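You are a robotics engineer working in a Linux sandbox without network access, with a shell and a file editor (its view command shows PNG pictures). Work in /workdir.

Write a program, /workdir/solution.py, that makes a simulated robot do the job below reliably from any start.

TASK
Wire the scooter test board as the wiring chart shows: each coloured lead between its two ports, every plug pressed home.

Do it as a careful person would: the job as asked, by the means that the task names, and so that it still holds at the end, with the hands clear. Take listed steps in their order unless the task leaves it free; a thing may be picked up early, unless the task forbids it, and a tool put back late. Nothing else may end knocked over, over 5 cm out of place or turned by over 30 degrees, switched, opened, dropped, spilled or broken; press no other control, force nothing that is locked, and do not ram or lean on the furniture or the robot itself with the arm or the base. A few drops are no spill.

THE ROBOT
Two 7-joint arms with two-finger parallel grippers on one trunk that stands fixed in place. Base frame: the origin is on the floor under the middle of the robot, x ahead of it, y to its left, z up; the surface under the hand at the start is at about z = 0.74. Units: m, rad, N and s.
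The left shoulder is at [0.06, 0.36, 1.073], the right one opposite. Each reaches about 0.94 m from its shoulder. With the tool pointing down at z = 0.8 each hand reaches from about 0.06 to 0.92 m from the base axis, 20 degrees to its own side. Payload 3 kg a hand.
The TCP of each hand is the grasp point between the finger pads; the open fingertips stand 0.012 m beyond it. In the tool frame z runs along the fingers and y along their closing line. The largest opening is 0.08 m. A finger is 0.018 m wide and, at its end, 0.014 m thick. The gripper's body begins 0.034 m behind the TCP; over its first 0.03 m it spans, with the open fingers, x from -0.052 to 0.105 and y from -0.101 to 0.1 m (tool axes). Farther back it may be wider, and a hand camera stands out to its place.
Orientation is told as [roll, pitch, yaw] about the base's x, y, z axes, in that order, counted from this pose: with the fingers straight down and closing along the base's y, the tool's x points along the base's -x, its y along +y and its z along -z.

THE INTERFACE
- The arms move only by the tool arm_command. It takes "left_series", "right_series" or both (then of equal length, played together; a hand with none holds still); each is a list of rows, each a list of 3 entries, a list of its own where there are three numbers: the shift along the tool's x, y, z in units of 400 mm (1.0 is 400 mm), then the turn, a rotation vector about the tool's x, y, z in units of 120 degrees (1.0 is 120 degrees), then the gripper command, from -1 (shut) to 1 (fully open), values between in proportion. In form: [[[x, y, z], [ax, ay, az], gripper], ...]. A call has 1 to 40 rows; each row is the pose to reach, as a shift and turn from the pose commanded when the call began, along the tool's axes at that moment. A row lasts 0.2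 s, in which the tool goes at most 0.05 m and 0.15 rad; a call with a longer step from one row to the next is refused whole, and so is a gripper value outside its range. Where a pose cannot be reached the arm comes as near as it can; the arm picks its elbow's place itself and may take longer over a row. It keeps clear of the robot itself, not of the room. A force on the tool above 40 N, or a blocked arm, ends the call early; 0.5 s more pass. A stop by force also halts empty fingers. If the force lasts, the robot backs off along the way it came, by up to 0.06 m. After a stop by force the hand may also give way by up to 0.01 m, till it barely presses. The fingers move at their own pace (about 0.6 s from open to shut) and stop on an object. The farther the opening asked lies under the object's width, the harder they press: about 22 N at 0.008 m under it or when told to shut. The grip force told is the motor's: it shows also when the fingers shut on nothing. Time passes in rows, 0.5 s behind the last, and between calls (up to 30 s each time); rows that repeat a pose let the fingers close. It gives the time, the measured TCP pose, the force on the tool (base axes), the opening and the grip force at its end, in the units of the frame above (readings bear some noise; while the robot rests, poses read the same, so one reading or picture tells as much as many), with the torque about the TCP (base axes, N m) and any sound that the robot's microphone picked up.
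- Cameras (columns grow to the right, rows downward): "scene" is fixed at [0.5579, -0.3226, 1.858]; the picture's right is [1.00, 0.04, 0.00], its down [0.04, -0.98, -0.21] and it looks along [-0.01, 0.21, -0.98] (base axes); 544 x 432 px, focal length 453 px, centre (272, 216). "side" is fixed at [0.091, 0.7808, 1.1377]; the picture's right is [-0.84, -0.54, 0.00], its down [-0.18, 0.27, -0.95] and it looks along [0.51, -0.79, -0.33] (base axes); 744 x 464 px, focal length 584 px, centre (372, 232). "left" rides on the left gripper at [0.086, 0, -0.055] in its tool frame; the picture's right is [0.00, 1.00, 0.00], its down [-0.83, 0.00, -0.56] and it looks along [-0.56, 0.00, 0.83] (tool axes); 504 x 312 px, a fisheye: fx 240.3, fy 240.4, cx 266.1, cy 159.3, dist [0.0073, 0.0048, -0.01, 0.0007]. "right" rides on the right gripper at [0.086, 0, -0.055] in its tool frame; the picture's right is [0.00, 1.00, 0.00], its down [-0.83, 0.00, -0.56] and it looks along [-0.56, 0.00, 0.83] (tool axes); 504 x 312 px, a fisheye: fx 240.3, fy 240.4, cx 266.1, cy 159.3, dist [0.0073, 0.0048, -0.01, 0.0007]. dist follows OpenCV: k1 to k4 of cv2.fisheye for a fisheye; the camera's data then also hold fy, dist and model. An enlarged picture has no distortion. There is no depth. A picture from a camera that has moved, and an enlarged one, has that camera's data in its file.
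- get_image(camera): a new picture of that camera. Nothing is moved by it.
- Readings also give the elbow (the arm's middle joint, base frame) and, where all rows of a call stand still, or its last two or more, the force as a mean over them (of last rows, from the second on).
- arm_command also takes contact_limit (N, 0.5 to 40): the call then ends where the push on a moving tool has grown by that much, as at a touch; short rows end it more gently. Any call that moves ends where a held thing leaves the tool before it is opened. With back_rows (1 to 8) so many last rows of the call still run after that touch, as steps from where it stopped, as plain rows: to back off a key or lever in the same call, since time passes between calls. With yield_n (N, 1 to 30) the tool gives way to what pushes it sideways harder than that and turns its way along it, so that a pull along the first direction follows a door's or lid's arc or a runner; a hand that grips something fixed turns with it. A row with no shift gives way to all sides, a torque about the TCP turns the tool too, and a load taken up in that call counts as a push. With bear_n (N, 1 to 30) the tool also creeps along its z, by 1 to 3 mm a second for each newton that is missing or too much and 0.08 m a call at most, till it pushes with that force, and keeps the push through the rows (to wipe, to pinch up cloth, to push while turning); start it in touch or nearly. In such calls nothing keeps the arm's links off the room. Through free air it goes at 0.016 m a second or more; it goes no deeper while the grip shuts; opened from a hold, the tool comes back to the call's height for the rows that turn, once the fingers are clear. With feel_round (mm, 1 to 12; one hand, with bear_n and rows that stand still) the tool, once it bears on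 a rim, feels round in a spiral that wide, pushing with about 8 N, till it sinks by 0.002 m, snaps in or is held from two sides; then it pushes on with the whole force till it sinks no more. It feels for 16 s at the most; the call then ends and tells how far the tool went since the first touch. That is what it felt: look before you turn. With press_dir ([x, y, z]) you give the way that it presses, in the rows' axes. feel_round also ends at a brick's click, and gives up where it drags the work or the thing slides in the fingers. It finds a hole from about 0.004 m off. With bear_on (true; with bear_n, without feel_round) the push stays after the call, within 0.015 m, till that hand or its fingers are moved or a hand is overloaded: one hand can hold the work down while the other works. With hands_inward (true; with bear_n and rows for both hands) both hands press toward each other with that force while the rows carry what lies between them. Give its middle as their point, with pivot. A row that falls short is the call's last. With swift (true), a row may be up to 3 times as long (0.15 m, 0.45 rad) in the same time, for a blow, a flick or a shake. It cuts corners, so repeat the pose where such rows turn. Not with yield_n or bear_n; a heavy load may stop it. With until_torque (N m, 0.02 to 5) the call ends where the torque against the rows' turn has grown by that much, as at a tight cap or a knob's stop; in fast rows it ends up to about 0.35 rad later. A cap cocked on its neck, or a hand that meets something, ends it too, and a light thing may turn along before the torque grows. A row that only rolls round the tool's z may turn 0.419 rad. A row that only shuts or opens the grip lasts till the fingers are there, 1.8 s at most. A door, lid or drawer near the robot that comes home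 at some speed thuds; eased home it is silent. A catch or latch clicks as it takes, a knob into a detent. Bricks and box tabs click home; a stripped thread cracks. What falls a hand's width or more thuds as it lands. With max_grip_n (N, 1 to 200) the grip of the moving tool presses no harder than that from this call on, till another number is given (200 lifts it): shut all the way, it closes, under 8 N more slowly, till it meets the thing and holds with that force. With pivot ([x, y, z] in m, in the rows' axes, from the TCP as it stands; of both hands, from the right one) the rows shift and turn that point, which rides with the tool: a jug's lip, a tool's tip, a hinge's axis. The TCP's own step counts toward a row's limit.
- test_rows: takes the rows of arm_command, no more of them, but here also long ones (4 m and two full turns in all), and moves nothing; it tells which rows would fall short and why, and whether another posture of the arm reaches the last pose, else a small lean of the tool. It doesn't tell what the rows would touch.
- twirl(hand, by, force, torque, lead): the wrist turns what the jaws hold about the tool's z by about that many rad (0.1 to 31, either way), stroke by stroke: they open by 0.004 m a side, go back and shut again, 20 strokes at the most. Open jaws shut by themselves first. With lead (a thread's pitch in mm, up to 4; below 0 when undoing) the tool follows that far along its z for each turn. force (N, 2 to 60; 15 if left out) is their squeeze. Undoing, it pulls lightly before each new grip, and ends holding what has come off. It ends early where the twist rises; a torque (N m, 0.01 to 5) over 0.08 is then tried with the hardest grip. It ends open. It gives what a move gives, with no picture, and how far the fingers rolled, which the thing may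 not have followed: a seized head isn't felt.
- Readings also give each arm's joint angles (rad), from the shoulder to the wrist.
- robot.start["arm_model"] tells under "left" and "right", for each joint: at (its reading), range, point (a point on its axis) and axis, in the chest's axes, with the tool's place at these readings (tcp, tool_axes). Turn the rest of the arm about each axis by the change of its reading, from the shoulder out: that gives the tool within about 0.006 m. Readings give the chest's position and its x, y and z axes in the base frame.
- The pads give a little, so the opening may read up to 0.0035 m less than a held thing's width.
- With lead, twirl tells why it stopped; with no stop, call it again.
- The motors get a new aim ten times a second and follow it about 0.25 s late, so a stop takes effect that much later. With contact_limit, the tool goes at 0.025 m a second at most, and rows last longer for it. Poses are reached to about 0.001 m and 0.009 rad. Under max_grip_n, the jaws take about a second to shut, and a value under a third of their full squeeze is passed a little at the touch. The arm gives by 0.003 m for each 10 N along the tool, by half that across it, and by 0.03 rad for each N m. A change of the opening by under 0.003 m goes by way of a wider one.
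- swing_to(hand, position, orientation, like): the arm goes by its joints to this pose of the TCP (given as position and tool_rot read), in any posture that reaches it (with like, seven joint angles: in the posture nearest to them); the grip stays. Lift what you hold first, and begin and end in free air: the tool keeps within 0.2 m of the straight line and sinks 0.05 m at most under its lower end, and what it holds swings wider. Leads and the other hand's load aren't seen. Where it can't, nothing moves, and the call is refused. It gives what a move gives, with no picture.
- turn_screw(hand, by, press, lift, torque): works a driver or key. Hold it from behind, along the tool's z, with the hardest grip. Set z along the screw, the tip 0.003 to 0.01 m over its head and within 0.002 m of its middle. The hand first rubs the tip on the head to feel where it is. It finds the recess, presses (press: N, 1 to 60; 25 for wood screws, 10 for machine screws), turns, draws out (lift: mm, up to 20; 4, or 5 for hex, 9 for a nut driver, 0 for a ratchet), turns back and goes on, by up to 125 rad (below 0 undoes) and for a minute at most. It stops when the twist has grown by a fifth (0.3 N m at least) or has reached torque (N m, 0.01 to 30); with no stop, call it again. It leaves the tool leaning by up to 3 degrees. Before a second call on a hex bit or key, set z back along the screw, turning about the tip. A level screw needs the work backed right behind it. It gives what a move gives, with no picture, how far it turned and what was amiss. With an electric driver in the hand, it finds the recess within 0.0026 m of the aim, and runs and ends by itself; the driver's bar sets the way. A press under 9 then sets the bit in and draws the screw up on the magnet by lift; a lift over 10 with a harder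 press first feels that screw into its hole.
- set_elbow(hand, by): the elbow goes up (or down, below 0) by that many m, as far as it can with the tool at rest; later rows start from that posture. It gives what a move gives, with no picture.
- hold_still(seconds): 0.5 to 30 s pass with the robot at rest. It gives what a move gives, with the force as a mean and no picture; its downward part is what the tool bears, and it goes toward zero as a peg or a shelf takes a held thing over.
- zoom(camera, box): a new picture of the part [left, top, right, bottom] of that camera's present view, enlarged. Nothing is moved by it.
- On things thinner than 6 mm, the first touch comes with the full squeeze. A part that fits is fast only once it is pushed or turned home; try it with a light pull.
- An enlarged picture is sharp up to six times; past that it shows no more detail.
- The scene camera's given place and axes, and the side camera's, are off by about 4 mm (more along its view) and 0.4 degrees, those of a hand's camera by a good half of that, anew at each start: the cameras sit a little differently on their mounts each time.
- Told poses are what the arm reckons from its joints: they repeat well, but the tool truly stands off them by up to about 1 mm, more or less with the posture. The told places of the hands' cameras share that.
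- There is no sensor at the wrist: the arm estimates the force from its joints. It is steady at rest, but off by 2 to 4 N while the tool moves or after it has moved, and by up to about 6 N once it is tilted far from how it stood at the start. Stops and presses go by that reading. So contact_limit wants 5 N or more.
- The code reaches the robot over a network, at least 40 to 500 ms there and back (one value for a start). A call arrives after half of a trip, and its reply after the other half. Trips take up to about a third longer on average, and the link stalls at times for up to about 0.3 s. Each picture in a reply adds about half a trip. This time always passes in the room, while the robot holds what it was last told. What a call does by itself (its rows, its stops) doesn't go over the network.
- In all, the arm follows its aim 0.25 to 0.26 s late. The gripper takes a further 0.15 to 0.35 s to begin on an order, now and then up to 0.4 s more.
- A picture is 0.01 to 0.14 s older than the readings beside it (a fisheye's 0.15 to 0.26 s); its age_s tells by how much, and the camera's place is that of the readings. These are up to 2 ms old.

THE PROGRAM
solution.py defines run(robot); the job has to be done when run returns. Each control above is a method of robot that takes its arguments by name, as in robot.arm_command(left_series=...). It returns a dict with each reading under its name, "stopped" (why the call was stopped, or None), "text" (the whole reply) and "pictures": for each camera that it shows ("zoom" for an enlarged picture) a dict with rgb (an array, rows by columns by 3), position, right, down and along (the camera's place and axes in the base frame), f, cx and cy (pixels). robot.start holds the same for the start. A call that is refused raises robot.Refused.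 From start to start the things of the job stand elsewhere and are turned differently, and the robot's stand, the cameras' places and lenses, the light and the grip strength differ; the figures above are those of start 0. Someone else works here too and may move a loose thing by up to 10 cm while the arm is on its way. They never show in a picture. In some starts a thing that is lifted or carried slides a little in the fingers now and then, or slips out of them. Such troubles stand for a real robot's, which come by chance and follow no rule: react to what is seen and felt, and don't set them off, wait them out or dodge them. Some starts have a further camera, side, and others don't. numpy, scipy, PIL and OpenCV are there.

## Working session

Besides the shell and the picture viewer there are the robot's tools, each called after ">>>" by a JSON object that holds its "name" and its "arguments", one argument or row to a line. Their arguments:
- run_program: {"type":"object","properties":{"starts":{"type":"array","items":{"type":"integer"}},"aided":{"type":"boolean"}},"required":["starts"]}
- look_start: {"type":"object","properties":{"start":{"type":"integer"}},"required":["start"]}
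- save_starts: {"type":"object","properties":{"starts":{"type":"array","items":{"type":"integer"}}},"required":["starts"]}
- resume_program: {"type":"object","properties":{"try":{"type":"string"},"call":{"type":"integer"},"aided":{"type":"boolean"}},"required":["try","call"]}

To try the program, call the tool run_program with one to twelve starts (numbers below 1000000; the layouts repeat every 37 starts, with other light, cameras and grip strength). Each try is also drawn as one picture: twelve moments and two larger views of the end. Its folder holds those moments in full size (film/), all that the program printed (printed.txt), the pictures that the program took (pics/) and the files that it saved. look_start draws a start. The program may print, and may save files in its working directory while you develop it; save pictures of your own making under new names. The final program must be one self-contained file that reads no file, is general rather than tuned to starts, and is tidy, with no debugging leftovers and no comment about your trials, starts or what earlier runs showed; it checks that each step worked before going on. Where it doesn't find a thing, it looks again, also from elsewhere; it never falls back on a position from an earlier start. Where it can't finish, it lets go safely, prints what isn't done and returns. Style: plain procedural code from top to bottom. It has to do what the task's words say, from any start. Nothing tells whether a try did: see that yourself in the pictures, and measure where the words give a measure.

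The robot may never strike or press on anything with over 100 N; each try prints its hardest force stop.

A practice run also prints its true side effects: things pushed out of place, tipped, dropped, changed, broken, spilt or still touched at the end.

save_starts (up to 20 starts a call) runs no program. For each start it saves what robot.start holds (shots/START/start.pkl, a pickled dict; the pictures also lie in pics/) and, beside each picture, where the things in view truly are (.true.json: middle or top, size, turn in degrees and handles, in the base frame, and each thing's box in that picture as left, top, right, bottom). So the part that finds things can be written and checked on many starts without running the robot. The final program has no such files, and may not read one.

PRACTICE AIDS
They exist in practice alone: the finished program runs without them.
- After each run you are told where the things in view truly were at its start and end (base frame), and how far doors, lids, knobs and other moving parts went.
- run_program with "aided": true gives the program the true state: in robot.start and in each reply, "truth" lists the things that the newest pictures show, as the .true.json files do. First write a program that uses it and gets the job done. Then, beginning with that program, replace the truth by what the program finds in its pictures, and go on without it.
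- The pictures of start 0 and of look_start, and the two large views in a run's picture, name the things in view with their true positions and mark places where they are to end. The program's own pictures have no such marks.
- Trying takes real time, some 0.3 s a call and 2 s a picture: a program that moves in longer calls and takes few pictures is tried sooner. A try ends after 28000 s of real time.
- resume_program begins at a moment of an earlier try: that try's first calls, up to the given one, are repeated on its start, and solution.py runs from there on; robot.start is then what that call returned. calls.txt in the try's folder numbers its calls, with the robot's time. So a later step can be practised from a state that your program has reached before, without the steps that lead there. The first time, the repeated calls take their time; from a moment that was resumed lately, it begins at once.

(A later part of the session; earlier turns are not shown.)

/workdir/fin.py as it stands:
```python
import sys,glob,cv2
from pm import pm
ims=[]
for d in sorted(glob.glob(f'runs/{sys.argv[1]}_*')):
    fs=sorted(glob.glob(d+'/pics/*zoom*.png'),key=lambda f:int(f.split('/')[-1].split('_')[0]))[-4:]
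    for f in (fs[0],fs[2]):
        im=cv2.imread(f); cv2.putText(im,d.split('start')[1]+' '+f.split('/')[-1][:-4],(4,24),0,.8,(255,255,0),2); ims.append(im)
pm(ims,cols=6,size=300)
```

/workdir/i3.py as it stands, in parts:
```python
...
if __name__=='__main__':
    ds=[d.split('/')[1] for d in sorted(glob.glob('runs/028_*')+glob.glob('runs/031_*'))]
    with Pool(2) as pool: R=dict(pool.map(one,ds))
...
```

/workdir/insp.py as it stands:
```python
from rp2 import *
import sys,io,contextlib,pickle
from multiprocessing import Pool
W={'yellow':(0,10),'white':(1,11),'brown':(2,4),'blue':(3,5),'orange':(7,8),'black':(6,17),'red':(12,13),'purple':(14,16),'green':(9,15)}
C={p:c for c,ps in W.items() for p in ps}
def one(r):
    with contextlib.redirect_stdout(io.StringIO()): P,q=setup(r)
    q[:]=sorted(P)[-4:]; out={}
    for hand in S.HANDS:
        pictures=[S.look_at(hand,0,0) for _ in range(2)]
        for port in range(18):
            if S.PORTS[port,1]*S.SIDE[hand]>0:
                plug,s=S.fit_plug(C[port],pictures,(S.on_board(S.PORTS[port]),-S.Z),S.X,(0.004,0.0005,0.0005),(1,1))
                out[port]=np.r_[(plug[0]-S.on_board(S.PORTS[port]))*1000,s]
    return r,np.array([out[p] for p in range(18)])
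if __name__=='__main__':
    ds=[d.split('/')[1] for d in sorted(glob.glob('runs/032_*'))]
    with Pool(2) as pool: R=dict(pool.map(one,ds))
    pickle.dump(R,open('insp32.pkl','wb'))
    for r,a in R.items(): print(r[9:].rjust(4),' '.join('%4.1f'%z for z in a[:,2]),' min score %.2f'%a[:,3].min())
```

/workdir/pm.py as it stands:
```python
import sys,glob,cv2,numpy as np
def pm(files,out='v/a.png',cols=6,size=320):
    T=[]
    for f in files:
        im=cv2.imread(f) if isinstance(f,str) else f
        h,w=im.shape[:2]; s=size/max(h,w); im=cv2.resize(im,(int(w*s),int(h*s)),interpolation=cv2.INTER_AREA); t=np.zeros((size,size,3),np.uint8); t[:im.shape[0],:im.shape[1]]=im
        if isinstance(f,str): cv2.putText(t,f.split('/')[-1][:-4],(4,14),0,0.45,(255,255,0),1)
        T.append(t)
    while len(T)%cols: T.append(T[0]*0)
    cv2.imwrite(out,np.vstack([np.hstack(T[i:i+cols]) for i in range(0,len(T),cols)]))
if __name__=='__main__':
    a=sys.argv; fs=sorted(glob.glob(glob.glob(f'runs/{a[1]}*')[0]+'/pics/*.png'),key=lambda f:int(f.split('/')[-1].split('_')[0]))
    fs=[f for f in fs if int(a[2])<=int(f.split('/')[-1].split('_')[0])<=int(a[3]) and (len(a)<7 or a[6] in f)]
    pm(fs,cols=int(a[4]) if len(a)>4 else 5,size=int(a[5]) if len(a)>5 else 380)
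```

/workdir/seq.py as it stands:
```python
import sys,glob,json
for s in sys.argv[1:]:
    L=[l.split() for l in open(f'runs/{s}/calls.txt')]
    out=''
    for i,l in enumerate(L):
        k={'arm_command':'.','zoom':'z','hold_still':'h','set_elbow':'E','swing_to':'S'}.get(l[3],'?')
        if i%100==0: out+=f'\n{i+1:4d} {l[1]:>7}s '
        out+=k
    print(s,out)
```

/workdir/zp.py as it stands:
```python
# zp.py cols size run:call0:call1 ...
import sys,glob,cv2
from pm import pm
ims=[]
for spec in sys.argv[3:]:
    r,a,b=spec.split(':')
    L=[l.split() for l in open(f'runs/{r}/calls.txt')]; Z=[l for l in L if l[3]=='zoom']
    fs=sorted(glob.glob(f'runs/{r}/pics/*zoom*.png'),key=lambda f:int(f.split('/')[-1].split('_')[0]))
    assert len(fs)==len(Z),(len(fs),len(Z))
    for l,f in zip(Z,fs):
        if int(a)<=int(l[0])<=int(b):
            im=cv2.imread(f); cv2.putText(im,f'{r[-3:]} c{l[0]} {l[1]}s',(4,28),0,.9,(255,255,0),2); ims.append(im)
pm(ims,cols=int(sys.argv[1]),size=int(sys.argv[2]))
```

>>> {"name": "run_program", "arguments": {
  "starts": [7423,7424,7451,7405,7427,7409,7412,7416,7418,7421,7425,7429]
}}

```text
start 7423: the program ran to its end; ended at 1312 s after 761 calls; force stops 1, the hardest at 40 N; side effects: none; picture: runs/032_start7423/film.png
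truly, at the start (base frame, m): orange patch lead middle [0.573, 0.332, 0.743]; orange plug middle [0.426, 0.322, 0.746], turned -86.0 degrees; orange plug middle [0.72, 0.343, 0.746], turned -86.0 degrees; yellow patch lead middle [0.558, 0.39, 0.743]; yellow plug middle [0.41, 0.394, 0.746], turned -92.0 degrees; yellow plug middle [0.705, 0.386, 0.746], turned -92.0 degrees; purple patch lead middle [0.608, 0.437, 0.743]; purple plug middle [0.461, 0.439, 0.746], turned -91.0 degrees; purple plug middle [0.755, 0.434, 0.746], turned -91.0 degrees; brown patch lead middle [0.564, 0.478, 0.743]; brown plug middle [0.417, 0.479, 0.746], turned -90.0 degrees; brown plug middle [0.712, 0.478, 0.746], turned -90.0 degrees; black patch lead middle [0.548, 0.517, 0.743]; black plug middle [0.401, 0.51, 0.746], turned -87.0 degrees; black plug middle [0.695, 0.524, 0.746], turned -87.0 degrees; green patch lead middle [0.584, -0.17, 0.743]
truly, at the end (base frame, m): orange patch lead middle [0.594, -0.044, 0.808]; orange plug middle [0.551, -0.064, 0.777], turned -89.0 degrees; orange plug middle [0.553, -0.013, 0.777], turned -97.0 degrees; yellow patch lead middle [0.564, 0.251, 0.804]; yellow plug middle [0.498, 0.252, 0.777], turned -80.0 degrees; yellow plug middle [0.551, 0.26, 0.777], turned -91.0 degrees; purple patch lead middle [0.536, 0.023, 0.822]; purple plug middle [0.497, -0.021, 0.777], turned -83.0 degrees; purple plug middle [0.497, 0.068, 0.777], turned -101.0 degrees; brown patch lead middle [0.589, 0.136, 0.808]; brown plug middle [0.551, 0.099, 0.777], turned -84.0 degrees; brown plug middle [0.552, 0.186, 0.777], turned -137.0 degrees; black patch lead middle [0.563, -0.023, 0.82]; black plug middle [0.497, -0.058, 0.777], turned -88.0 degrees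; black plug middle [0.552, 0.024, 0.777], turned -100.0 degrees; green patch lead middle [0.558, -0.031, 0.819]
next_step: the left hand closed to 0.0000 m, which is not a cross hold
next_step: the fingers met something on the way down
next_step: the right hand closed to 0.0000 m, which is not a cable hold
All leads are wired.

start 7424: the program ran to its end; ended at 1248 s after 674 calls; force stops 0; side effects: none; picture: runs/032_start7424/film.png
truly, at the start (base frame, m): orange patch lead middle [0.634, 0.212, 0.743]; orange plug middle [0.487, 0.21, 0.746], turned -90.0 degrees; orange plug middle [0.781, 0.213, 0.746], turned -90.0 degrees; yellow patch lead middle [0.616, 0.29, 0.743]; yellow plug middle [0.469, 0.292, 0.746], turned -91.0 degrees; yellow plug middle [0.763, 0.288, 0.746], turned -91.0 degrees; purple patch lead middle [0.594, 0.334, 0.743]; purple plug middle [0.447, 0.335, 0.746], turned -90.0 degrees; purple plug middle [0.741, 0.334, 0.746], turned -90.0 degrees; brown patch lead middle [0.606, 0.424, 0.743]; brown plug middle [0.468, 0.375, 0.746], turned -72.0 degrees; brown plug middle [0.746, 0.462, 0.746], turned -82.0 degrees; black patch lead middle [0.575, 0.415, 0.748]; black plug middle [0.434, 0.461, 0.746], turned 68.0 degrees; black plug middle [0.719, 0.381, 0.746], turned 82.0 degrees; green patch lead middle [0.619, -0.261, 0.743]
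truly, at the end (base frame, m): orange patch lead middle [0.642, -0.14, 0.812]; orange plug middle [0.602, -0.164, 0.777], turned -86.0 degrees; orange plug middle [0.601, -0.113, 0.777], turned -99.0 degrees; yellow patch lead middle [0.611, 0.15, 0.816]; yellow plug middle [0.547, 0.152, 0.777], turned -90.0 degrees; yellow plug middle [0.601, 0.16, 0.777], turned -97.0 degrees; purple patch lead middle [0.587, -0.081, 0.823]; purple plug middle [0.548, -0.121, 0.777], turned -85.0 degrees; purple plug middle [0.548, -0.032, 0.777], turned -102.0 degrees; brown patch lead middle [0.643, 0.035, 0.81]; brown plug middle [0.601, -0.002, 0.777], turned -91.0 degrees; brown plug middle [0.602, 0.086, 0.777], turned -98.0 degrees; black patch lead middle [0.612, -0.13, 0.824]; black plug middle [0.548, -0.158, 0.777], turned 58.0 degrees; black plug middle [0.603, -0.076, 0.777], turned 133.0 degrees; green patch lead middle [0.61, -0.133, 0.823]
All leads are wired.

start 7451: the program ran to its end; ended at 1269 s after 695 calls; force stops 0; side effects: none; picture: runs/032_start7451/film.png
truly, at the start (base frame, m): orange patch lead middle [0.707, 0.225, 0.743]; orange plug middle [0.56, 0.213, 0.746], turned -85.0 degrees; orange plug middle [0.853, 0.236, 0.746], turned -85.0 degrees; yellow patch lead middle [0.686, 0.265, 0.743]; yellow plug middle [0.539, 0.256, 0.746], turned -86.0 degrees; yellow plug middle [0.833, 0.276, 0.746], turned -84.0 degrees; purple patch lead middle [0.754, 0.292, 0.743]; purple plug middle [0.607, 0.304, 0.746], turned -94.0 degrees; purple plug middle [0.901, 0.278, 0.746], turned -95.0 degrees; brown patch lead middle [0.74, 0.415, 0.743]; brown plug middle [0.598, 0.377, 0.746], turned -78.0 degrees; brown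 plug middle [0.879, 0.463, 0.746], turned -72.0 degrees; black patch lead middle [0.737, 0.428, 0.744]; black plug middle [0.591, 0.447, 0.746], turned -97.0 degrees; black plug middle [0.881, 0.402, 0.746], turned -103.0 degrees; green patch lead middle [0.734, -0.28, 0.743]
truly, at the end (base frame, m): orange patch lead middle [0.743, -0.142, 0.808]; orange plug middle [0.701, -0.164, 0.777], turned -92.0 degrees; orange plug middle [0.701, -0.113, 0.777], turned -92.0 degrees; yellow patch lead middle [0.714, 0.149, 0.805]; yellow plug middle [0.649, 0.152, 0.777], turned -78.0 degrees; yellow plug middle [0.701, 0.16, 0.777], turned -97.0 degrees; purple patch lead middle [0.686, -0.081, 0.823]; purple plug middle [0.647, -0.121, 0.777], turned -84.0 degrees; purple plug middle [0.647, -0.032, 0.777], turned -103.0 degrees; brown patch lead middle [0.742, 0.048, 0.807]; brown plug middle [0.703, -0.002, 0.777], turned -77.0 degrees; brown plug middle [0.702, 0.086, 0.777], turned -98.0 degrees; black patch lead middle [0.708, -0.131, 0.824]; black plug middle [0.647, -0.158, 0.777], turned 61.0 degrees; black plug middle [0.702, -0.076, 0.777], turned 134.0 degrees; green patch lead middle [0.708, -0.133, 0.821]
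next_step: the right hand closed to 0.0000 m, which is not a cross hold
All leads are wired.

start 7405: the program ran to its end; ended at 1193 s after 666 calls; force stops 0; side effects: none; picture: runs/032_start7405/film.png
truly, at the start (base frame, m): orange patch lead middle [0.674, 0.219, 0.743]; orange plug middle [0.526, 0.221, 0.746], turned -91.0 degrees; orange plug middle [0.821, 0.217, 0.746], turned -91.0 degrees; yellow patch lead middle [0.712, 0.286, 0.743]; yellow plug middle [0.565, 0.291, 0.746], turned -92.0 degrees; yellow plug middle [0.859, 0.282, 0.746], turned -91.0 degrees; purple patch lead middle [0.638, 0.313, 0.743]; purple plug middle [0.491, 0.323, 0.746], turned -95.0 degrees; purple plug middle [0.785, 0.308, 0.746], turned -91.0 degrees; brown patch lead middle [0.654, 0.361, 0.743]; brown plug middle [0.507, 0.358, 0.746], turned -89.0 degrees; brown plug middle [0.802, 0.364, 0.746], turned -89.0 degrees; black patch lead middle [0.698, 0.413, 0.743]; black plug middle [0.551, 0.428, 0.746], turned -96.0 degrees; black plug middle [0.844, 0.399, 0.746], turned -96.0 degrees; green patch lead middle [0.667, -0.269, 0.743]
truly, at the end (base frame, m): orange patch lead middle [0.693, -0.141, 0.81]; orange plug middle [0.652, -0.164, 0.777], turned -84.0 degrees; orange plug middle [0.652, -0.113, 0.777], turned -100.0 degrees; yellow patch lead middle [0.662, 0.149, 0.804]; yellow plug middle [0.598, 0.152, 0.777], turned -76.0 degrees; yellow plug middle [0.652, 0.16, 0.777], turned -97.0 degrees; purple patch lead middle [0.637, -0.078, 0.823]; purple plug middle [0.597, -0.121, 0.777], turned -92.0 degrees; purple plug middle [0.597, -0.032, 0.777], turned -95.0 degrees; brown patch lead middle [0.691, 0.038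, 0.81]; brown plug middle [0.651, -0.002, 0.777], turned -93.0 degrees; brown plug middle [0.652, 0.086, 0.777], turned -97.0 degrees; black patch lead middle [0.662, -0.127, 0.824]; black plug middle [0.597, -0.159, 0.777], turned -96.0 degrees; black plug middle [0.652, -0.076, 0.777], turned -94.0 degrees; green patch lead middle [0.658, -0.13, 0.82]
All leads are wired.

start 7427: the program ran to its end; ended at 1429 s after 643 calls; force stops 0; side effects: none; picture: runs/032_start7427/film.png
truly, at the start (base frame, m): orange patch lead middle [0.576, 0.13, 0.743]; orange plug middle [0.428, 0.132, 0.746], turned -91.0 degrees; orange plug middle [0.723, 0.127, 0.746], turned -91.0 degrees; yellow patch lead middle [0.6, 0.179, 0.743]; yellow plug middle [0.453, 0.178, 0.746], turned -90.0 degrees; yellow plug middle [0.747, 0.18, 0.746], turned -89.0 degrees; purple patch lead middle [0.58, 0.23, 0.743]; purple plug middle [0.433, 0.231, 0.746], turned -90.0 degrees; purple plug middle [0.728, 0.23, 0.746], turned -90.0 degrees; brown patch lead middle [0.537, 0.198, 0.743]; brown plug middle [0.39, 0.197, 0.746], turned -91.0 degrees; brown plug middle [0.684, 0.196, 0.746], turned -93.0 degrees; black patch lead middle [0.536, 0.338, 0.743]; black plug middle [0.389, 0.341, 0.746], turned -91.0 degrees; black plug middle [0.683, 0.336, 0.746], turned -91.0 degrees; green patch lead middle [0.613, -0.38, 0.743]
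truly, at the end (base frame, m): orange patch lead middle [0.591, -0.246, 0.805]; orange plug middle [0.552, -0.264, 0.777], turned -87.0 degrees; orange plug middle [0.552, -0.213, 0.777], turned -101.0 degrees; yellow patch lead middle [0.561, 0.05, 0.82]; yellow plug middle [0.497, 0.052, 0.777], turned -98.0 degrees; yellow plug middle [0.552, 0.06, 0.777], turned -97.0 degrees; purple patch lead middle [0.537, -0.18, 0.821]; purple plug middle [0.498, -0.221, 0.777], turned -86.0 degrees; purple plug middle [0.497, -0.132, 0.777], turned -100.0 degrees; brown patch lead middle [0.592, -0.064, 0.806]; brown plug middle [0.552, -0.102, 0.777], turned -85.0 degrees; brown plug middle [0.552, -0.014, 0.777], turned -98.0 degrees; black patch lead middle [0.564, -0.223, 0.818]; black plug middle [0.498, -0.258, 0.777], turned -80.0 degrees; black plug middle [0.552, -0.176, 0.777], turned -99.0 degrees; green patch lead middle [0.56, -0.231, 0.817]
All leads are wired.

start 7409: the program ran to its end; ended at 1539 s after 747 calls; force stops 0; side effects: none; picture: runs/032_start7409/film.png
truly, at the start (base frame, m): orange patch lead middle [0.742, 0.127, 0.743]; orange plug middle [0.594, 0.122, 0.746], turned -88.0 degrees; orange plug middle [0.889, 0.132, 0.746], turned -88.0 degrees; yellow patch lead middle [0.737, 0.176, 0.743]; yellow plug middle [0.59, 0.178, 0.746], turned -91.0 degrees; yellow plug middle [0.884, 0.174, 0.746], turned -91.0 degrees; purple patch lead middle [0.699, 0.207, 0.743]; purple plug middle [0.551, 0.209, 0.746], turned -91.0 degrees; purple plug middle [0.846, 0.205, 0.746], turned -91.0 degrees; brown patch lead middle [0.717, 0.242, 0.743]; brown plug middle [0.57, 0.247, 0.746], turned -92.0 degrees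; brown plug middle [0.865, 0.238, 0.746], turned -92.0 degrees; black patch lead middle [0.687, 0.285, 0.743]; black plug middle [0.539, 0.286, 0.746], turned -90.0 degrees; black plug middle [0.834, 0.284, 0.746], turned -90.0 degrees; green patch lead middle [0.722, -0.359, 0.743]
truly, at the end (base frame, m): orange patch lead middle [0.741, -0.24, 0.806]; orange plug middle [0.702, -0.263, 0.777], turned -85.0 degrees; orange plug middle [0.701, -0.213, 0.777], turned -98.0 degrees; yellow patch lead middle [0.714, 0.051, 0.806]; yellow plug middle [0.648, 0.052, 0.777], turned -72.0 degrees; yellow plug middle [0.701, 0.06, 0.777], turned -98.0 degrees; purple patch lead middle [0.685, -0.179, 0.825]; purple plug middle [0.647, -0.221, 0.777], turned -87.0 degrees; purple plug middle [0.647, -0.132, 0.777], turned -99.0 degrees; brown patch lead middle [0.74, -0.063, 0.808]; brown plug middle [0.701, -0.102, 0.777], turned -79.0 degrees; brown plug middle [0.701, -0.014, 0.777], turned -101.0 degrees; black patch lead middle [0.712, -0.233, 0.82]; black plug middle [0.648, -0.259, 0.777], turned -88.0 degrees; black plug middle [0.702, -0.176, 0.777], turned -100.0 degrees; green patch lead middle [0.708, -0.236, 0.818]
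next_step: the fingers met something on the way down
All leads are wired.

start 7412: the program ran to its end; ended at 1320 s after 750 calls; force stops 0; side effects: none; picture: runs/032_start7412/film.png
truly, at the start (base frame, m): orange patch lead middle [0.612, 0.189, 0.743]; orange plug middle [0.464, 0.191, 0.746], turned -91.0 degrees; orange plug middle [0.759, 0.187, 0.746], turned -91.0 degrees; yellow patch lead middle [0.606, 0.234, 0.743]; yellow plug middle [0.458, 0.239, 0.746], turned -92.0 degrees; yellow plug middle [0.753, 0.23, 0.746], turned -92.0 degrees; purple patch lead middle [0.608, 0.282, 0.743]; purple plug middle [0.46, 0.283, 0.746], turned -90.0 degrees; purple plug middle [0.755, 0.281, 0.746], turned -90.0 degrees; brown patch lead middle [0.614, 0.315, 0.743]; brown plug middle [0.467, 0.315, 0.746], turned -90.0 degrees; brown plug middle [0.761, 0.315, 0.746], turned -90.0 degrees; black patch lead middle [0.626, 0.373, 0.743]; black plug middle [0.479, 0.377, 0.746], turned -91.0 degrees; black plug middle [0.773, 0.37, 0.746], turned -91.0 degrees; green patch lead middle [0.606, -0.326, 0.743]
truly, at the end (base frame, m): orange patch lead middle [0.643, -0.196, 0.811]; orange plug middle [0.602, -0.214, 0.777], turned -86.0 degrees; orange plug middle [0.602, -0.163, 0.777], turned -103.0 degrees; yellow patch lead middle [0.612, 0.1, 0.816]; yellow plug middle [0.548, 0.102, 0.777], turned -85.0 degrees; yellow plug middle [0.602, 0.11, 0.777], turned -102.0 degrees; purple patch lead middle [0.588, -0.132, 0.822]; purple plug middle [0.548, -0.171, 0.777], turned -86.0 degrees; purple plug middle [0.548, -0.082, 0.777], turned -102.0 degrees; brown patch lead middle [0.641, -0.009, 0.809]; brown plug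 middle [0.602, -0.052, 0.777], turned -87.0 degrees; brown plug middle [0.602, 0.037, 0.777], turned -103.0 degrees; black patch lead middle [0.613, -0.181, 0.825]; black plug middle [0.548, -0.209, 0.777], turned -86.0 degrees; black plug middle [0.602, -0.126, 0.777], turned -103.0 degrees; green patch lead middle [0.609, -0.182, 0.82]
next_step: the left hand closed to 0.0000 m, which is not a cross hold
next_step: the plug does not hang so that it can be taken
next_step: no plug is seen hanging
next_step: no plug is seen hanging
next_step: no plug is seen hanging
All leads are wired.

start 7416: the program ran to its end; ended at 1210 s after 676 calls; force stops 0; side effects: none; picture: runs/032_start7416/film.png
truly, at the start (base frame, m): orange patch lead middle [0.734, 0.175, 0.743]; orange plug middle [0.587, 0.16, 0.746], turned -84.0 degrees; orange plug middle [0.88, 0.19, 0.746], turned -84.0 degrees; yellow patch lead middle [0.738, 0.221, 0.743]; yellow plug middle [0.591, 0.218, 0.746], turned -89.0 degrees; yellow plug middle [0.885, 0.224, 0.746], turned -89.0 degrees; purple patch lead middle [0.713, 0.273, 0.743]; purple plug middle [0.566, 0.262, 0.746], turned -86.0 degrees; purple plug middle [0.86, 0.284, 0.746], turned -86.0 degrees; brown patch lead middle [0.701, 0.329, 0.743]; brown plug middle [0.554, 0.335, 0.746], turned -92.0 degrees; brown plug middle [0.848, 0.322, 0.746], turned -92.0 degrees; black patch lead middle [0.739, 0.407, 0.743]; black plug middle [0.595, 0.38, 0.746], turned -79.0 degrees; black plug middle [0.884, 0.435, 0.746], turned -79.0 degrees; green patch lead middle [0.708, -0.321, 0.743]
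truly, at the end (base frame, m): orange patch lead middle [0.742, -0.193, 0.809]; orange plug middle [0.702, -0.213, 0.777], turned -84.0 degrees; orange plug middle [0.702, -0.163, 0.777], turned -98.0 degrees; yellow patch lead middle [0.712, 0.098, 0.803]; yellow plug middle [0.647, 0.102, 0.777], turned -82.0 degrees; yellow plug middle [0.702, 0.11, 0.777], turned -96.0 degrees; purple patch lead middle [0.686, -0.131, 0.823]; purple plug middle [0.647, -0.171, 0.777], turned -84.0 degrees; purple plug middle [0.648, -0.081, 0.777], turned -104.0 degrees; brown patch lead middle [0.74, -0.012, 0.803]; brown plug middle [0.701, -0.052, 0.777], turned -77.0 degrees; brown plug middle [0.702, 0.036, 0.777], turned -100.0 degrees; black patch lead middle [0.713, -0.183, 0.824]; black plug middle [0.648, -0.208, 0.777], turned -87.0 degrees; black plug middle [0.703, -0.126, 0.777], turned -100.0 degrees; green patch lead middle [0.708, -0.183, 0.822]
All leads are wired.

start 7418: the program ran to its end; ended at 1235 s after 673 calls; force stops 0; side effects: none; picture: runs/032_start7418/film.png
truly, at the start (base frame, m): orange patch lead middle [0.684, 0.335, 0.743]; orange plug middle [0.537, 0.34, 0.746], turned -92.0 degrees; orange plug middle [0.831, 0.329, 0.746], turned -92.0 degrees; yellow patch lead middle [0.645, 0.38, 0.743]; yellow plug middle [0.498, 0.387, 0.746], turned -92.0 degrees; yellow plug middle [0.792, 0.374, 0.746], turned -92.0 degrees; purple patch lead middle [0.662, 0.419, 0.743]; purple plug middle [0.516, 0.433, 0.746], turned -95.0 degrees; purple plug middle [0.809, 0.406, 0.746], turned -95.0 degrees; brown patch lead middle [0.705, 0.477, 0.743]; brown plug middle [0.558, 0.475, 0.746], turned -89.0 degrees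; brown plug middle [0.853, 0.479, 0.746], turned -89.0 degrees; black patch lead middle [0.656, 0.561, 0.743]; black plug middle [0.508, 0.563, 0.746], turned -91.0 degrees; black plug middle [0.803, 0.559, 0.746], turned -91.0 degrees; green patch lead middle [0.646, -0.157, 0.743]
truly, at the end (base frame, m): orange patch lead middle [0.691, -0.043, 0.81]; orange plug middle [0.651, -0.064, 0.777], turned -84.0 degrees; orange plug middle [0.651, -0.013, 0.777], turned -102.0 degrees; yellow patch lead middle [0.665, 0.251, 0.81]; yellow plug middle [0.599, 0.252, 0.777], turned -79.0 degrees; yellow plug middle [0.652, 0.26, 0.777], turned -93.0 degrees; purple patch lead middle [0.638, 0.019, 0.822]; purple plug middle [0.598, -0.021, 0.777], turned -88.0 degrees; purple plug middle [0.598, 0.068, 0.777], turned -101.0 degrees; brown patch lead middle [0.691, 0.15, 0.81]; brown plug middle [0.652, 0.098, 0.777], turned -78.0 degrees; brown plug middle [0.652, 0.186, 0.777], turned -97.0 degrees; black patch lead middle [0.662, -0.03, 0.824]; black plug middle [0.598, -0.059, 0.777], turned -84.0 degrees; black plug middle [0.652, 0.024, 0.777], turned -107.0 degrees; green patch lead middle [0.659, -0.033, 0.823]
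All leads are wired.

start 7421: the program ran to its end; ended at 1283 s after 719 calls; force stops 0; side effects: none; picture: runs/032_start7421/film.png
truly, at the start (base frame, m): orange patch lead middle [0.648, 0.335, 0.743]; orange plug middle [0.501, 0.343, 0.746], turned -93.0 degrees; orange plug middle [0.795, 0.328, 0.746], turned -93.0 degrees; yellow patch lead middle [0.69, 0.378, 0.743]; yellow plug middle [0.543, 0.373, 0.746], turned -88.0 degrees; yellow plug middle [0.837, 0.382, 0.746], turned -88.0 degrees; purple patch lead middle [0.652, 0.42, 0.743]; purple plug middle [0.505, 0.425, 0.746], turned -92.0 degrees; purple plug middle [0.799, 0.416, 0.746], turned -92.0 degrees; brown patch lead middle [0.7, 0.47, 0.743]; brown plug middle [0.553, 0.482, 0.746], turned -95.0 degrees; brown plug middle [0.847, 0.458, 0.746], turned -95.0 degrees; black patch lead middle [0.638, 0.526, 0.743]; black plug middle [0.492, 0.506, 0.746], turned -82.0 degrees; black plug middle [0.784, 0.546, 0.746], turned -82.0 degrees; green patch lead middle [0.658, -0.182, 0.743]
truly, at the end (base frame, m): orange patch lead middle [0.693, -0.04, 0.812]; orange plug middle [0.652, -0.064, 0.777], turned -79.0 degrees; orange plug middle [0.652, -0.013, 0.777], turned -103.0 degrees; yellow patch lead middle [0.665, 0.249, 0.807]; yellow plug middle [0.599, 0.252, 0.777], turned -84.0 degrees; yellow plug middle [0.651, 0.26, 0.777], turned -97.0 degrees; purple patch lead middle [0.638, 0.02, 0.823]; purple plug middle [0.598, -0.021, 0.777], turned -85.0 degrees; purple plug middle [0.599, 0.069, 0.777], turned -100.0 degrees; brown patch lead middle [0.69, 0.148, 0.802]; brown plug middle [0.653, 0.098, 0.777], turned -68.0 degrees; brown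 plug middle [0.652, 0.186, 0.777], turned -95.0 degrees; black patch lead middle [0.662, -0.031, 0.824]; black plug middle [0.597, -0.059, 0.777], turned -86.0 degrees; black plug middle [0.652, 0.024, 0.777], turned -102.0 degrees; green patch lead middle [0.654, -0.039, 0.819]
next_step: the left hand has lost its hold
All leads are wired.

start 7425: the program ran to its end; ended at 1333 s after 720 calls; force stops 0; side effects: none; picture: runs/032_start7425/film.png
truly, at the start (base frame, m): orange patch lead middle [0.696, 0.279, 0.743]; orange plug middle [0.549, 0.287, 0.746], turned -93.0 degrees; orange plug middle [0.843, 0.27, 0.746], turned -93.0 degrees; yellow patch lead middle [0.702, 0.325, 0.743]; yellow plug middle [0.555, 0.337, 0.746], turned -95.0 degrees; yellow plug middle [0.849, 0.313, 0.746], turned -95.0 degrees; purple patch lead middle [0.65, 0.362, 0.743]; purple plug middle [0.504, 0.378, 0.746], turned -96.0 degrees; purple plug middle [0.797, 0.347, 0.746], turned -96.0 degrees; brown patch lead middle [0.65, 0.43, 0.743]; brown plug middle [0.503, 0.43, 0.746], turned -90.0 degrees; brown plug middle [0.797, 0.43, 0.746], turned -90.0 degrees; black patch lead middle [0.672, 0.501, 0.743]; black plug middle [0.525, 0.506, 0.746], turned -92.0 degrees; black plug middle [0.819, 0.495, 0.746], turned -92.0 degrees; green patch lead middle [0.66, -0.231, 0.743]
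truly, at the end (base frame, m): orange patch lead middle [0.692, -0.093, 0.81]; orange plug middle [0.652, -0.114, 0.777], turned -79.0 degrees; orange plug middle [0.652, -0.063, 0.777], turned -100.0 degrees; yellow patch lead middle [0.664, 0.2, 0.805]; yellow plug middle [0.599, 0.202, 0.777], turned -70.0 degrees; yellow plug middle [0.652, 0.21, 0.777], turned -100.0 degrees; purple patch lead middle [0.636, -0.031, 0.823]; purple plug middle [0.597, -0.071, 0.777], turned -83.0 degrees; purple plug middle [0.597, 0.018, 0.777], turned -102.0 degrees; brown patch lead middle [0.689, 0.098, 0.804]; brown plug middle [0.652, 0.048, 0.777], turned -80.0 degrees; brown plug middle [0.651, 0.137, 0.777], turned -89.0 degrees; black patch lead middle [0.661, -0.079, 0.824]; black plug middle [0.598, -0.108, 0.777], turned -78.0 degrees; black plug middle [0.651, -0.026, 0.777], turned -109.0 degrees; green patch lead middle [0.658, -0.082, 0.822]
All leads are wired.

start 7429: the program ran to its end; ended at 1292 s after 681 calls; force stops 0; side effects: none; picture: runs/032_start7429/film.png
truly, at the start (base frame, m): orange patch lead middle [0.729, 0.285, 0.743]; orange plug middle [0.582, 0.273, 0.746], turned -86.0 degrees; orange plug middle [0.876, 0.296, 0.746], turned -86.0 degrees; yellow patch lead middle [0.711, 0.335, 0.743]; yellow plug middle [0.563, 0.343, 0.746], turned -93.0 degrees; yellow plug middle [0.857, 0.328, 0.746], turned -93.0 degrees; purple patch lead middle [0.704, 0.377, 0.743]; purple plug middle [0.557, 0.376, 0.746], turned -90.0 degrees; purple plug middle [0.851, 0.377, 0.746], turned -90.0 degrees; brown patch lead middle [0.701, 0.421, 0.743]; brown plug middle [0.554, 0.419, 0.746], turned -89.0 degrees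; brown plug middle [0.848, 0.424, 0.746], turned -89.0 degrees; black patch lead middle [0.694, 0.488, 0.743]; black plug middle [0.547, 0.481, 0.746], turned -87.0 degrees; black plug middle [0.841, 0.495, 0.746], turned -87.0 degrees; green patch lead middle [0.753, -0.218, 0.743]
truly, at the end (base frame, m): orange patch lead middle [0.741, -0.094, 0.812]; orange plug middle [0.702, -0.113, 0.777], turned -83.0 degrees; orange plug middle [0.701, -0.063, 0.777], turned -103.0 degrees; yellow patch lead middle [0.714, 0.2, 0.808]; yellow plug middle [0.648, 0.202, 0.777], turned -77.0 degrees; yellow plug middle [0.701, 0.21, 0.777], turned -98.0 degrees; purple patch lead middle [0.688, -0.032, 0.823]; purple plug middle [0.647, -0.071, 0.777], turned -83.0 degrees; purple plug middle [0.649, 0.019, 0.777], turned -100.0 degrees; brown patch lead middle [0.742, 0.1, 0.809]; brown plug middle [0.703, 0.048, 0.777], turned -91.0 degrees; brown plug middle [0.702, 0.136, 0.777], turned -86.0 degrees; black patch lead middle [0.711, -0.077, 0.824]; black plug middle [0.647, -0.108, 0.777], turned -96.0 degrees; black plug middle [0.701, -0.026, 0.777], turned -97.0 degrees; green patch lead middle [0.708, -0.08, 0.822]
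All leads are wired.
```

```bash
cd /workdir; cmp solution.py sol_032.py && echo same; ls -d runs/032_*; sed -i "s/runs\/031_\*/runs\/032_*/; s/insp31.pkl/insp32.pkl/" insp.py && python3 insp.py; for s in 7423 7412 7421 7409; do python3 seq.py 032_start$s; done; python3 fin.py 032
```

```text
same
runs/032_start7405
runs/032_start7409
runs/032_start7412
runs/032_start7416
runs/032_start7418
runs/032_start7421
runs/032_start7423
runs/032_start7424
runs/032_start7425
runs/032_start7427
runs/032_start7429
runs/032_start7451
7405 -1.1  1.5 -0.6 -0.7 -0.7  0.4 -1.9 -1.8 -2.0 -1.9 -0.6  1.5 -0.7  0.6 -1.1 -0.6 -0.3 -1.8  min score 0.64
7409 -1.4  0.4 -0.5  0.6 -1.1 -1.4 -1.9 -0.7  0.3 -2.1  0.6  0.6 -0.6  0.7 -1.2 -1.5 -1.6 -1.8  min score 0.69
7412 -1.0 -1.5 -3.2 -1.8 -1.1  0.2 -0.8  0.3 -1.2 -1.7 -0.9 -2.2 -2.2 -2.4  0.4 -0.1  0.1  0.2  min score 0.61
7416 -1.5  0.4 -0.9 -0.9 -0.9 -2.4 -1.4 -1.9 -2.0 -2.2  0.4  0.2 -0.9 -1.2 -2.3 -2.3 -2.0 -2.1  min score 0.53
7418  0.3  0.6 -1.6 -0.9 -1.1  0.7 -0.9 -1.0  0.6 -2.4  1.1  0.4 -0.6 -0.7  0.7 -0.4 -0.1 -1.3  min score 0.70
7421 -1.3  0.6 -1.1 -1.1 -1.1  1.1 -0.9 -0.9 -1.6 -1.4  1.1  0.6 -0.7 -0.5  0.6 -0.5 -0.6 -1.1  min score 0.57
7423 -1.7  0.4 -1.3 -1.3 -1.1  0.7 -1.2  1.2  0.2 -1.2  0.9 -0.0 -1.7 -1.4 -0.8 -0.8 -0.7 -0.8  min score 0.65
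7424 -1.6  0.9  1.3 -1.3 -1.5  0.6 -0.6 -0.4  1.1 -1.8  0.4  0.2 -1.3  0.4 -0.5  0.4  0.4 -1.7  min score 0.69
7425  0.0  0.6 -0.2  0.0 -1.0 -1.8 -0.8  0.5 -1.8 -1.9  0.4  0.3 -1.0 -1.3 -1.9 -1.3 -1.2 -1.9  min score 0.50
7427 -1.8  0.4 -1.2 -1.3 -1.5 -1.7 -1.4 -1.7 -1.8 -1.7  0.1 -0.2 -1.9 -0.7 -1.7 -1.4 -1.6 -2.0  min score 0.65
7429 -1.0  1.2  0.2 -0.2 -0.4 -1.3 -0.3 -0.7  1.1 -1.6  1.5  0.9 -0.6  0.4  0.9  0.3  0.1  0.1  min score 0.64
7451 -1.5  1.1 -0.9 -0.7  1.2 -0.8 -1.5 -1.9 -2.0 -1.6  1.0  0.9 -1.1 -1.0 -1.4 -1.3 -0.1 -0.9  min score 0.58
032_start7423 
   1     2.8s ..z.z.z.z.z.....z.z.z.z.z.....z..z.z.zzz.z......EEEz.zz.....zhz.zz.....zzz........z.zz.....zzz......
 101   177.5s .S.zzzzz.zzzzz.z......z.zz.....zhzhzhz.zz........zhz.Ezz....zzz......z.zz......zzz.......S.zzz.z....
 201   357.1s ....zzz.z..........S.zzz.z............zzz.z.........zzz.z......z.zz......zhzhzhz.zz......zzz......z.
 301   519.6s zz.....zzz.......S.zzz.z......z.zz......zhzhz.zz.....zzz........z.zz.....zzz.......S.zzzzz.z......zh
 401   693.9s zhz.EEzz........z.zz.....zhzhz.Ezz......zzz......z.zz.....zzz.........zzzzz.z......Ez.zz......zhzhz.
 501   856.7s zz.....zzz........z.zz.....zzz........S.zzz.z......zhz.Ezz........z.zz.....zhz.zz.....zzz......z.zz.
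 601  1029.8s ....zzz.........zzz.z......z.zz.....zhzhz.EEEzz....zzz......z.zz.....zzz.......S.zzz.z......EEEz.zz.
 701  1205.0s ....zhz.EEEzz....zzz........z.zz.....zzz........S.z.z..z.z.S.
032_start7412 
   1     2.5s ..z.z.z.z.z.....z.z.z.z.z.....z..z.z.zzz.z......z.zz......zhz.zz.....zzz......z.zz.....zzz.........S
 101   179.6s .zzzz.z......z.zz......zhzhz.zz......zzz.......z.zz.....zzz.......S.zzz...zzz.z......z.zz.....zhz.zz
 201   348.4s .....zzz......z.zz.......zzz.........S.zzz...zzz.z......z.zz.....zhz.zz......zzz......z.zz.....zzz..
 301   521.1s .....SS.zzz...zzz.z......z.zz.....zhz.zz.....zzz......z.zz.......zzz.........S.zzz...zzz.z......zhzh
 401   692.8s z.zz........z.zz.......zhzhz.Ezz....zzz......z.zz.....zzz........S.zzz...zzz.z......zhzhzhz.zz......
 501   871.4s ..zhzhz.zz....zhz.z....zhzhz.z....zhzhzhz.z........S.zzz.z......z.zz.....zhz.zz......zzz......z.zz..
 601  1047.6s ...zzz........zzz.z......z.zz.....zhz.zz....zzz......z.zz.......zzz.......S.zzz.z......z.zz......zhz
 701  1223.5s .zz....zzz......z.zz.....zzz........SS.z.z.S.z.z..
032_start7421 
   1     2.1s ..z.z.z.z.z.....z.z.z.z.z.....z..z.z.zzz.z......z.zz.......zhz.zz......zzz........z.zz......zzz.....
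 101   180.2s ...S.zzzzz.zzzz.z......zhzhz.zz.......z.zz.....zhzhz.zz......zzz......z.zz.......zzz.......S.zzz.z..
 201   354.7s ......zzz.z........zzz.z......z.zz.....zhz.zz....zzz........z.zz.....zzz........S.zzz.z......z.zz...
 301   530.9s ...zhz.zz......zzz......z.zz.......zzz........zzz.z......zhzhz.zz.......z.zz.....zhzhz.zz....zzz....
 401   707.8s ..z.zz......zzz.......SS.zzz.z......z.zz.....zhz.zz.....zzz......z.zz.....zzz........zzz.z......zhzh
 501   891.7s z.zz........zhzhzhzhz.zz........z.zz......zhz.zz......zzz......z.zz.......zzz.......SS.zzz.z......z.
 601  1065.4s zz.....zhz.zz......zzz......z.zz.....zzz.......S.zzz.z......z.zz......zhz.zz....zzz......z.zz.....zz
 701  1238.9s z........z.z..z.z..
032_start7409 
   1     2.2s ..z.z.z.z.z.....z.z.z.z.z.....z..z.z.zzz.z......z.zz......zhz.zz.....zzz......z.zz.....zzz.......S.z
 101   214.4s zzzz.zzzz.z......z.zz.....zhz.zz......zzz.......z.zz.....zzz.......S.zzz.z........zzz.z......zhzhz.z
 201   415.4s z.......z.zz.....zhz.zz....zzz.......z.zz......zzz.......S.zzz...zzz.z......z.zz......zhz.zz....zzz.
 301   618.5s .......z.zz.....zzz.......S.zzz...zzz.z......zhz.zz.......z.zz......zhz.zz.....zzz........z.zz.....z
 401   827.5s zz.......SS.zzz.z..........S.zzz..z.z.z.z...z.z.z.z..z......zhzhz.zz........z.zz.......zhz.zz.....zz
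 501  1023.9s z......z.zz.....zzz.........S.zzz.z......zhzhz.zz.......z.zz.....zhzhz.zz....zzz......z.zz......zzz.
 601  1235.4s ......S.zzz.z......z.zz.....zhz.zz.....zzz......z.zz......zzz........zzz.z......z.zz......zhzhz.zz..
 701  1437.2s ...zzz......z.zz.......zzz.........S.z.z..z.z..
```

View /workdir/v/a.png

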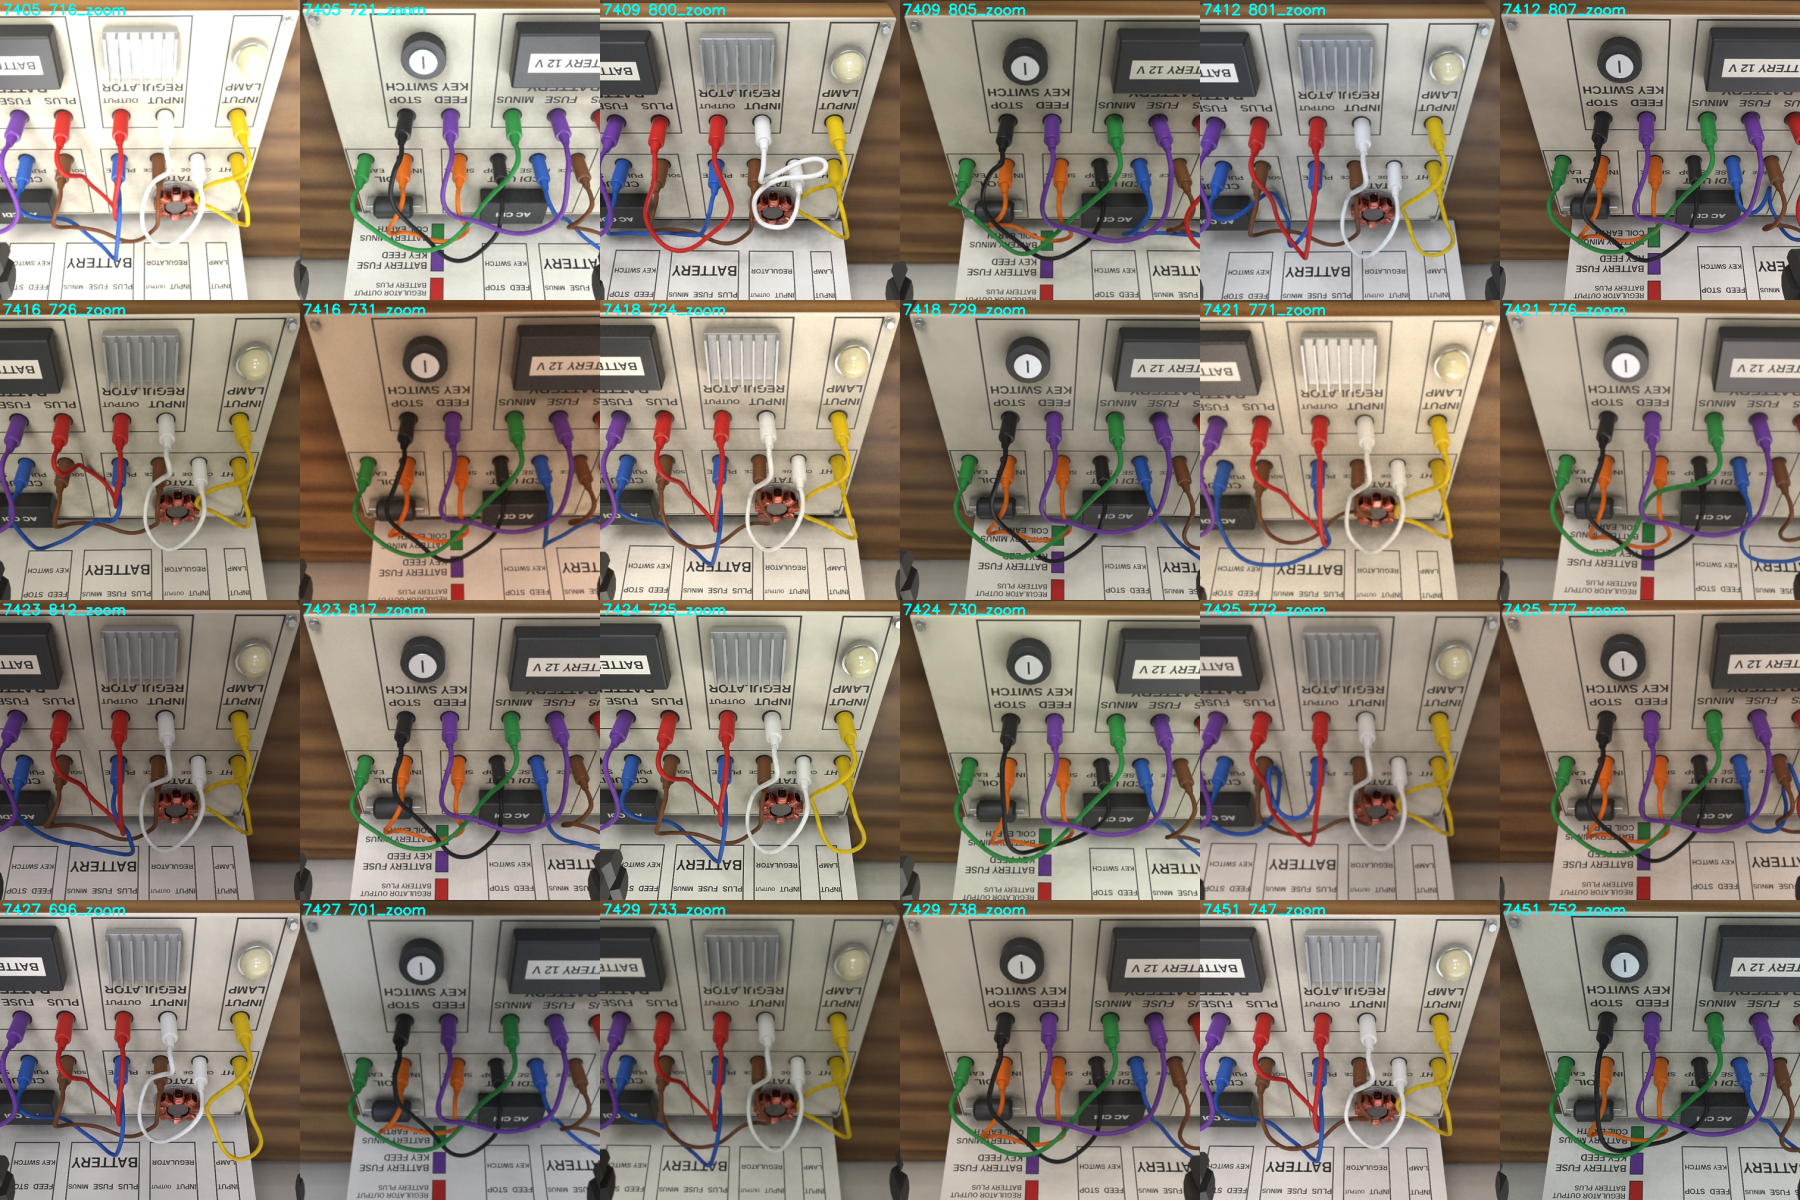

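```bash
cd /workdir && sed -n '192,256p' runs/032_start7423/calls.txt | awk '{printf "%s:%s:%s ", $1,$2,substr($4,1,3)}'; echo; ls runs/032_start7423; python3 zp.py 6 300 032_start7423:192:254 032_start7409:411:455
```

```text
192:340.6:zoo 193:341.4:zoo 194:342.6:zoo 195:346.0:arm 196:346.4:zoo 197:347.7:arm 198:348.8:arm 199:351.8:arm 200:353.2:arm 201:357.1:arm 202:358.3:arm 203:359.9:arm 204:362.5:arm 205:363.0:zoo 206:363.8:zoo 207:364.9:zoo 208:369.0:arm 209:369.5:zoo 210:371.2:arm 211:372.4:arm 212:374.5:arm 213:375.4:arm 214:377.0:arm 215:378.4:arm 216:379.3:arm 217:380.9:arm 218:382.7:arm 219:384.8:arm 220:386.1:swi 221:388.4:arm 222:388.9:zoo 223:389.7:zoo 224:390.8:zoo 225:394.1:arm 226:394.6:zoo 227:395.8:arm 228:397.0:arm 229:399.9:arm 230:401.1:arm 231:402.1:arm 232:403.6:arm 233:405.0:arm 234:406.4:arm 235:407.9:arm 236:409.7:arm 237:411.4:arm 238:413.8:arm 239:414.3:zoo 240:415.1:zoo 241:416.2:zoo 242:420.6:arm 243:421.0:zoo 244:422.2:arm 245:423.4:arm 246:426.7:arm 247:427.7:arm 248:428.7:arm 249:434.4:arm 250:435.8:arm 251:437.4:arm 252:439.7:arm 253:440.2:zoo 254:441.0:zoo 255:442.1:zoo 256:445.4:arm 
calls.txt
film
film.png
pics
printed.txt
solution.py
```

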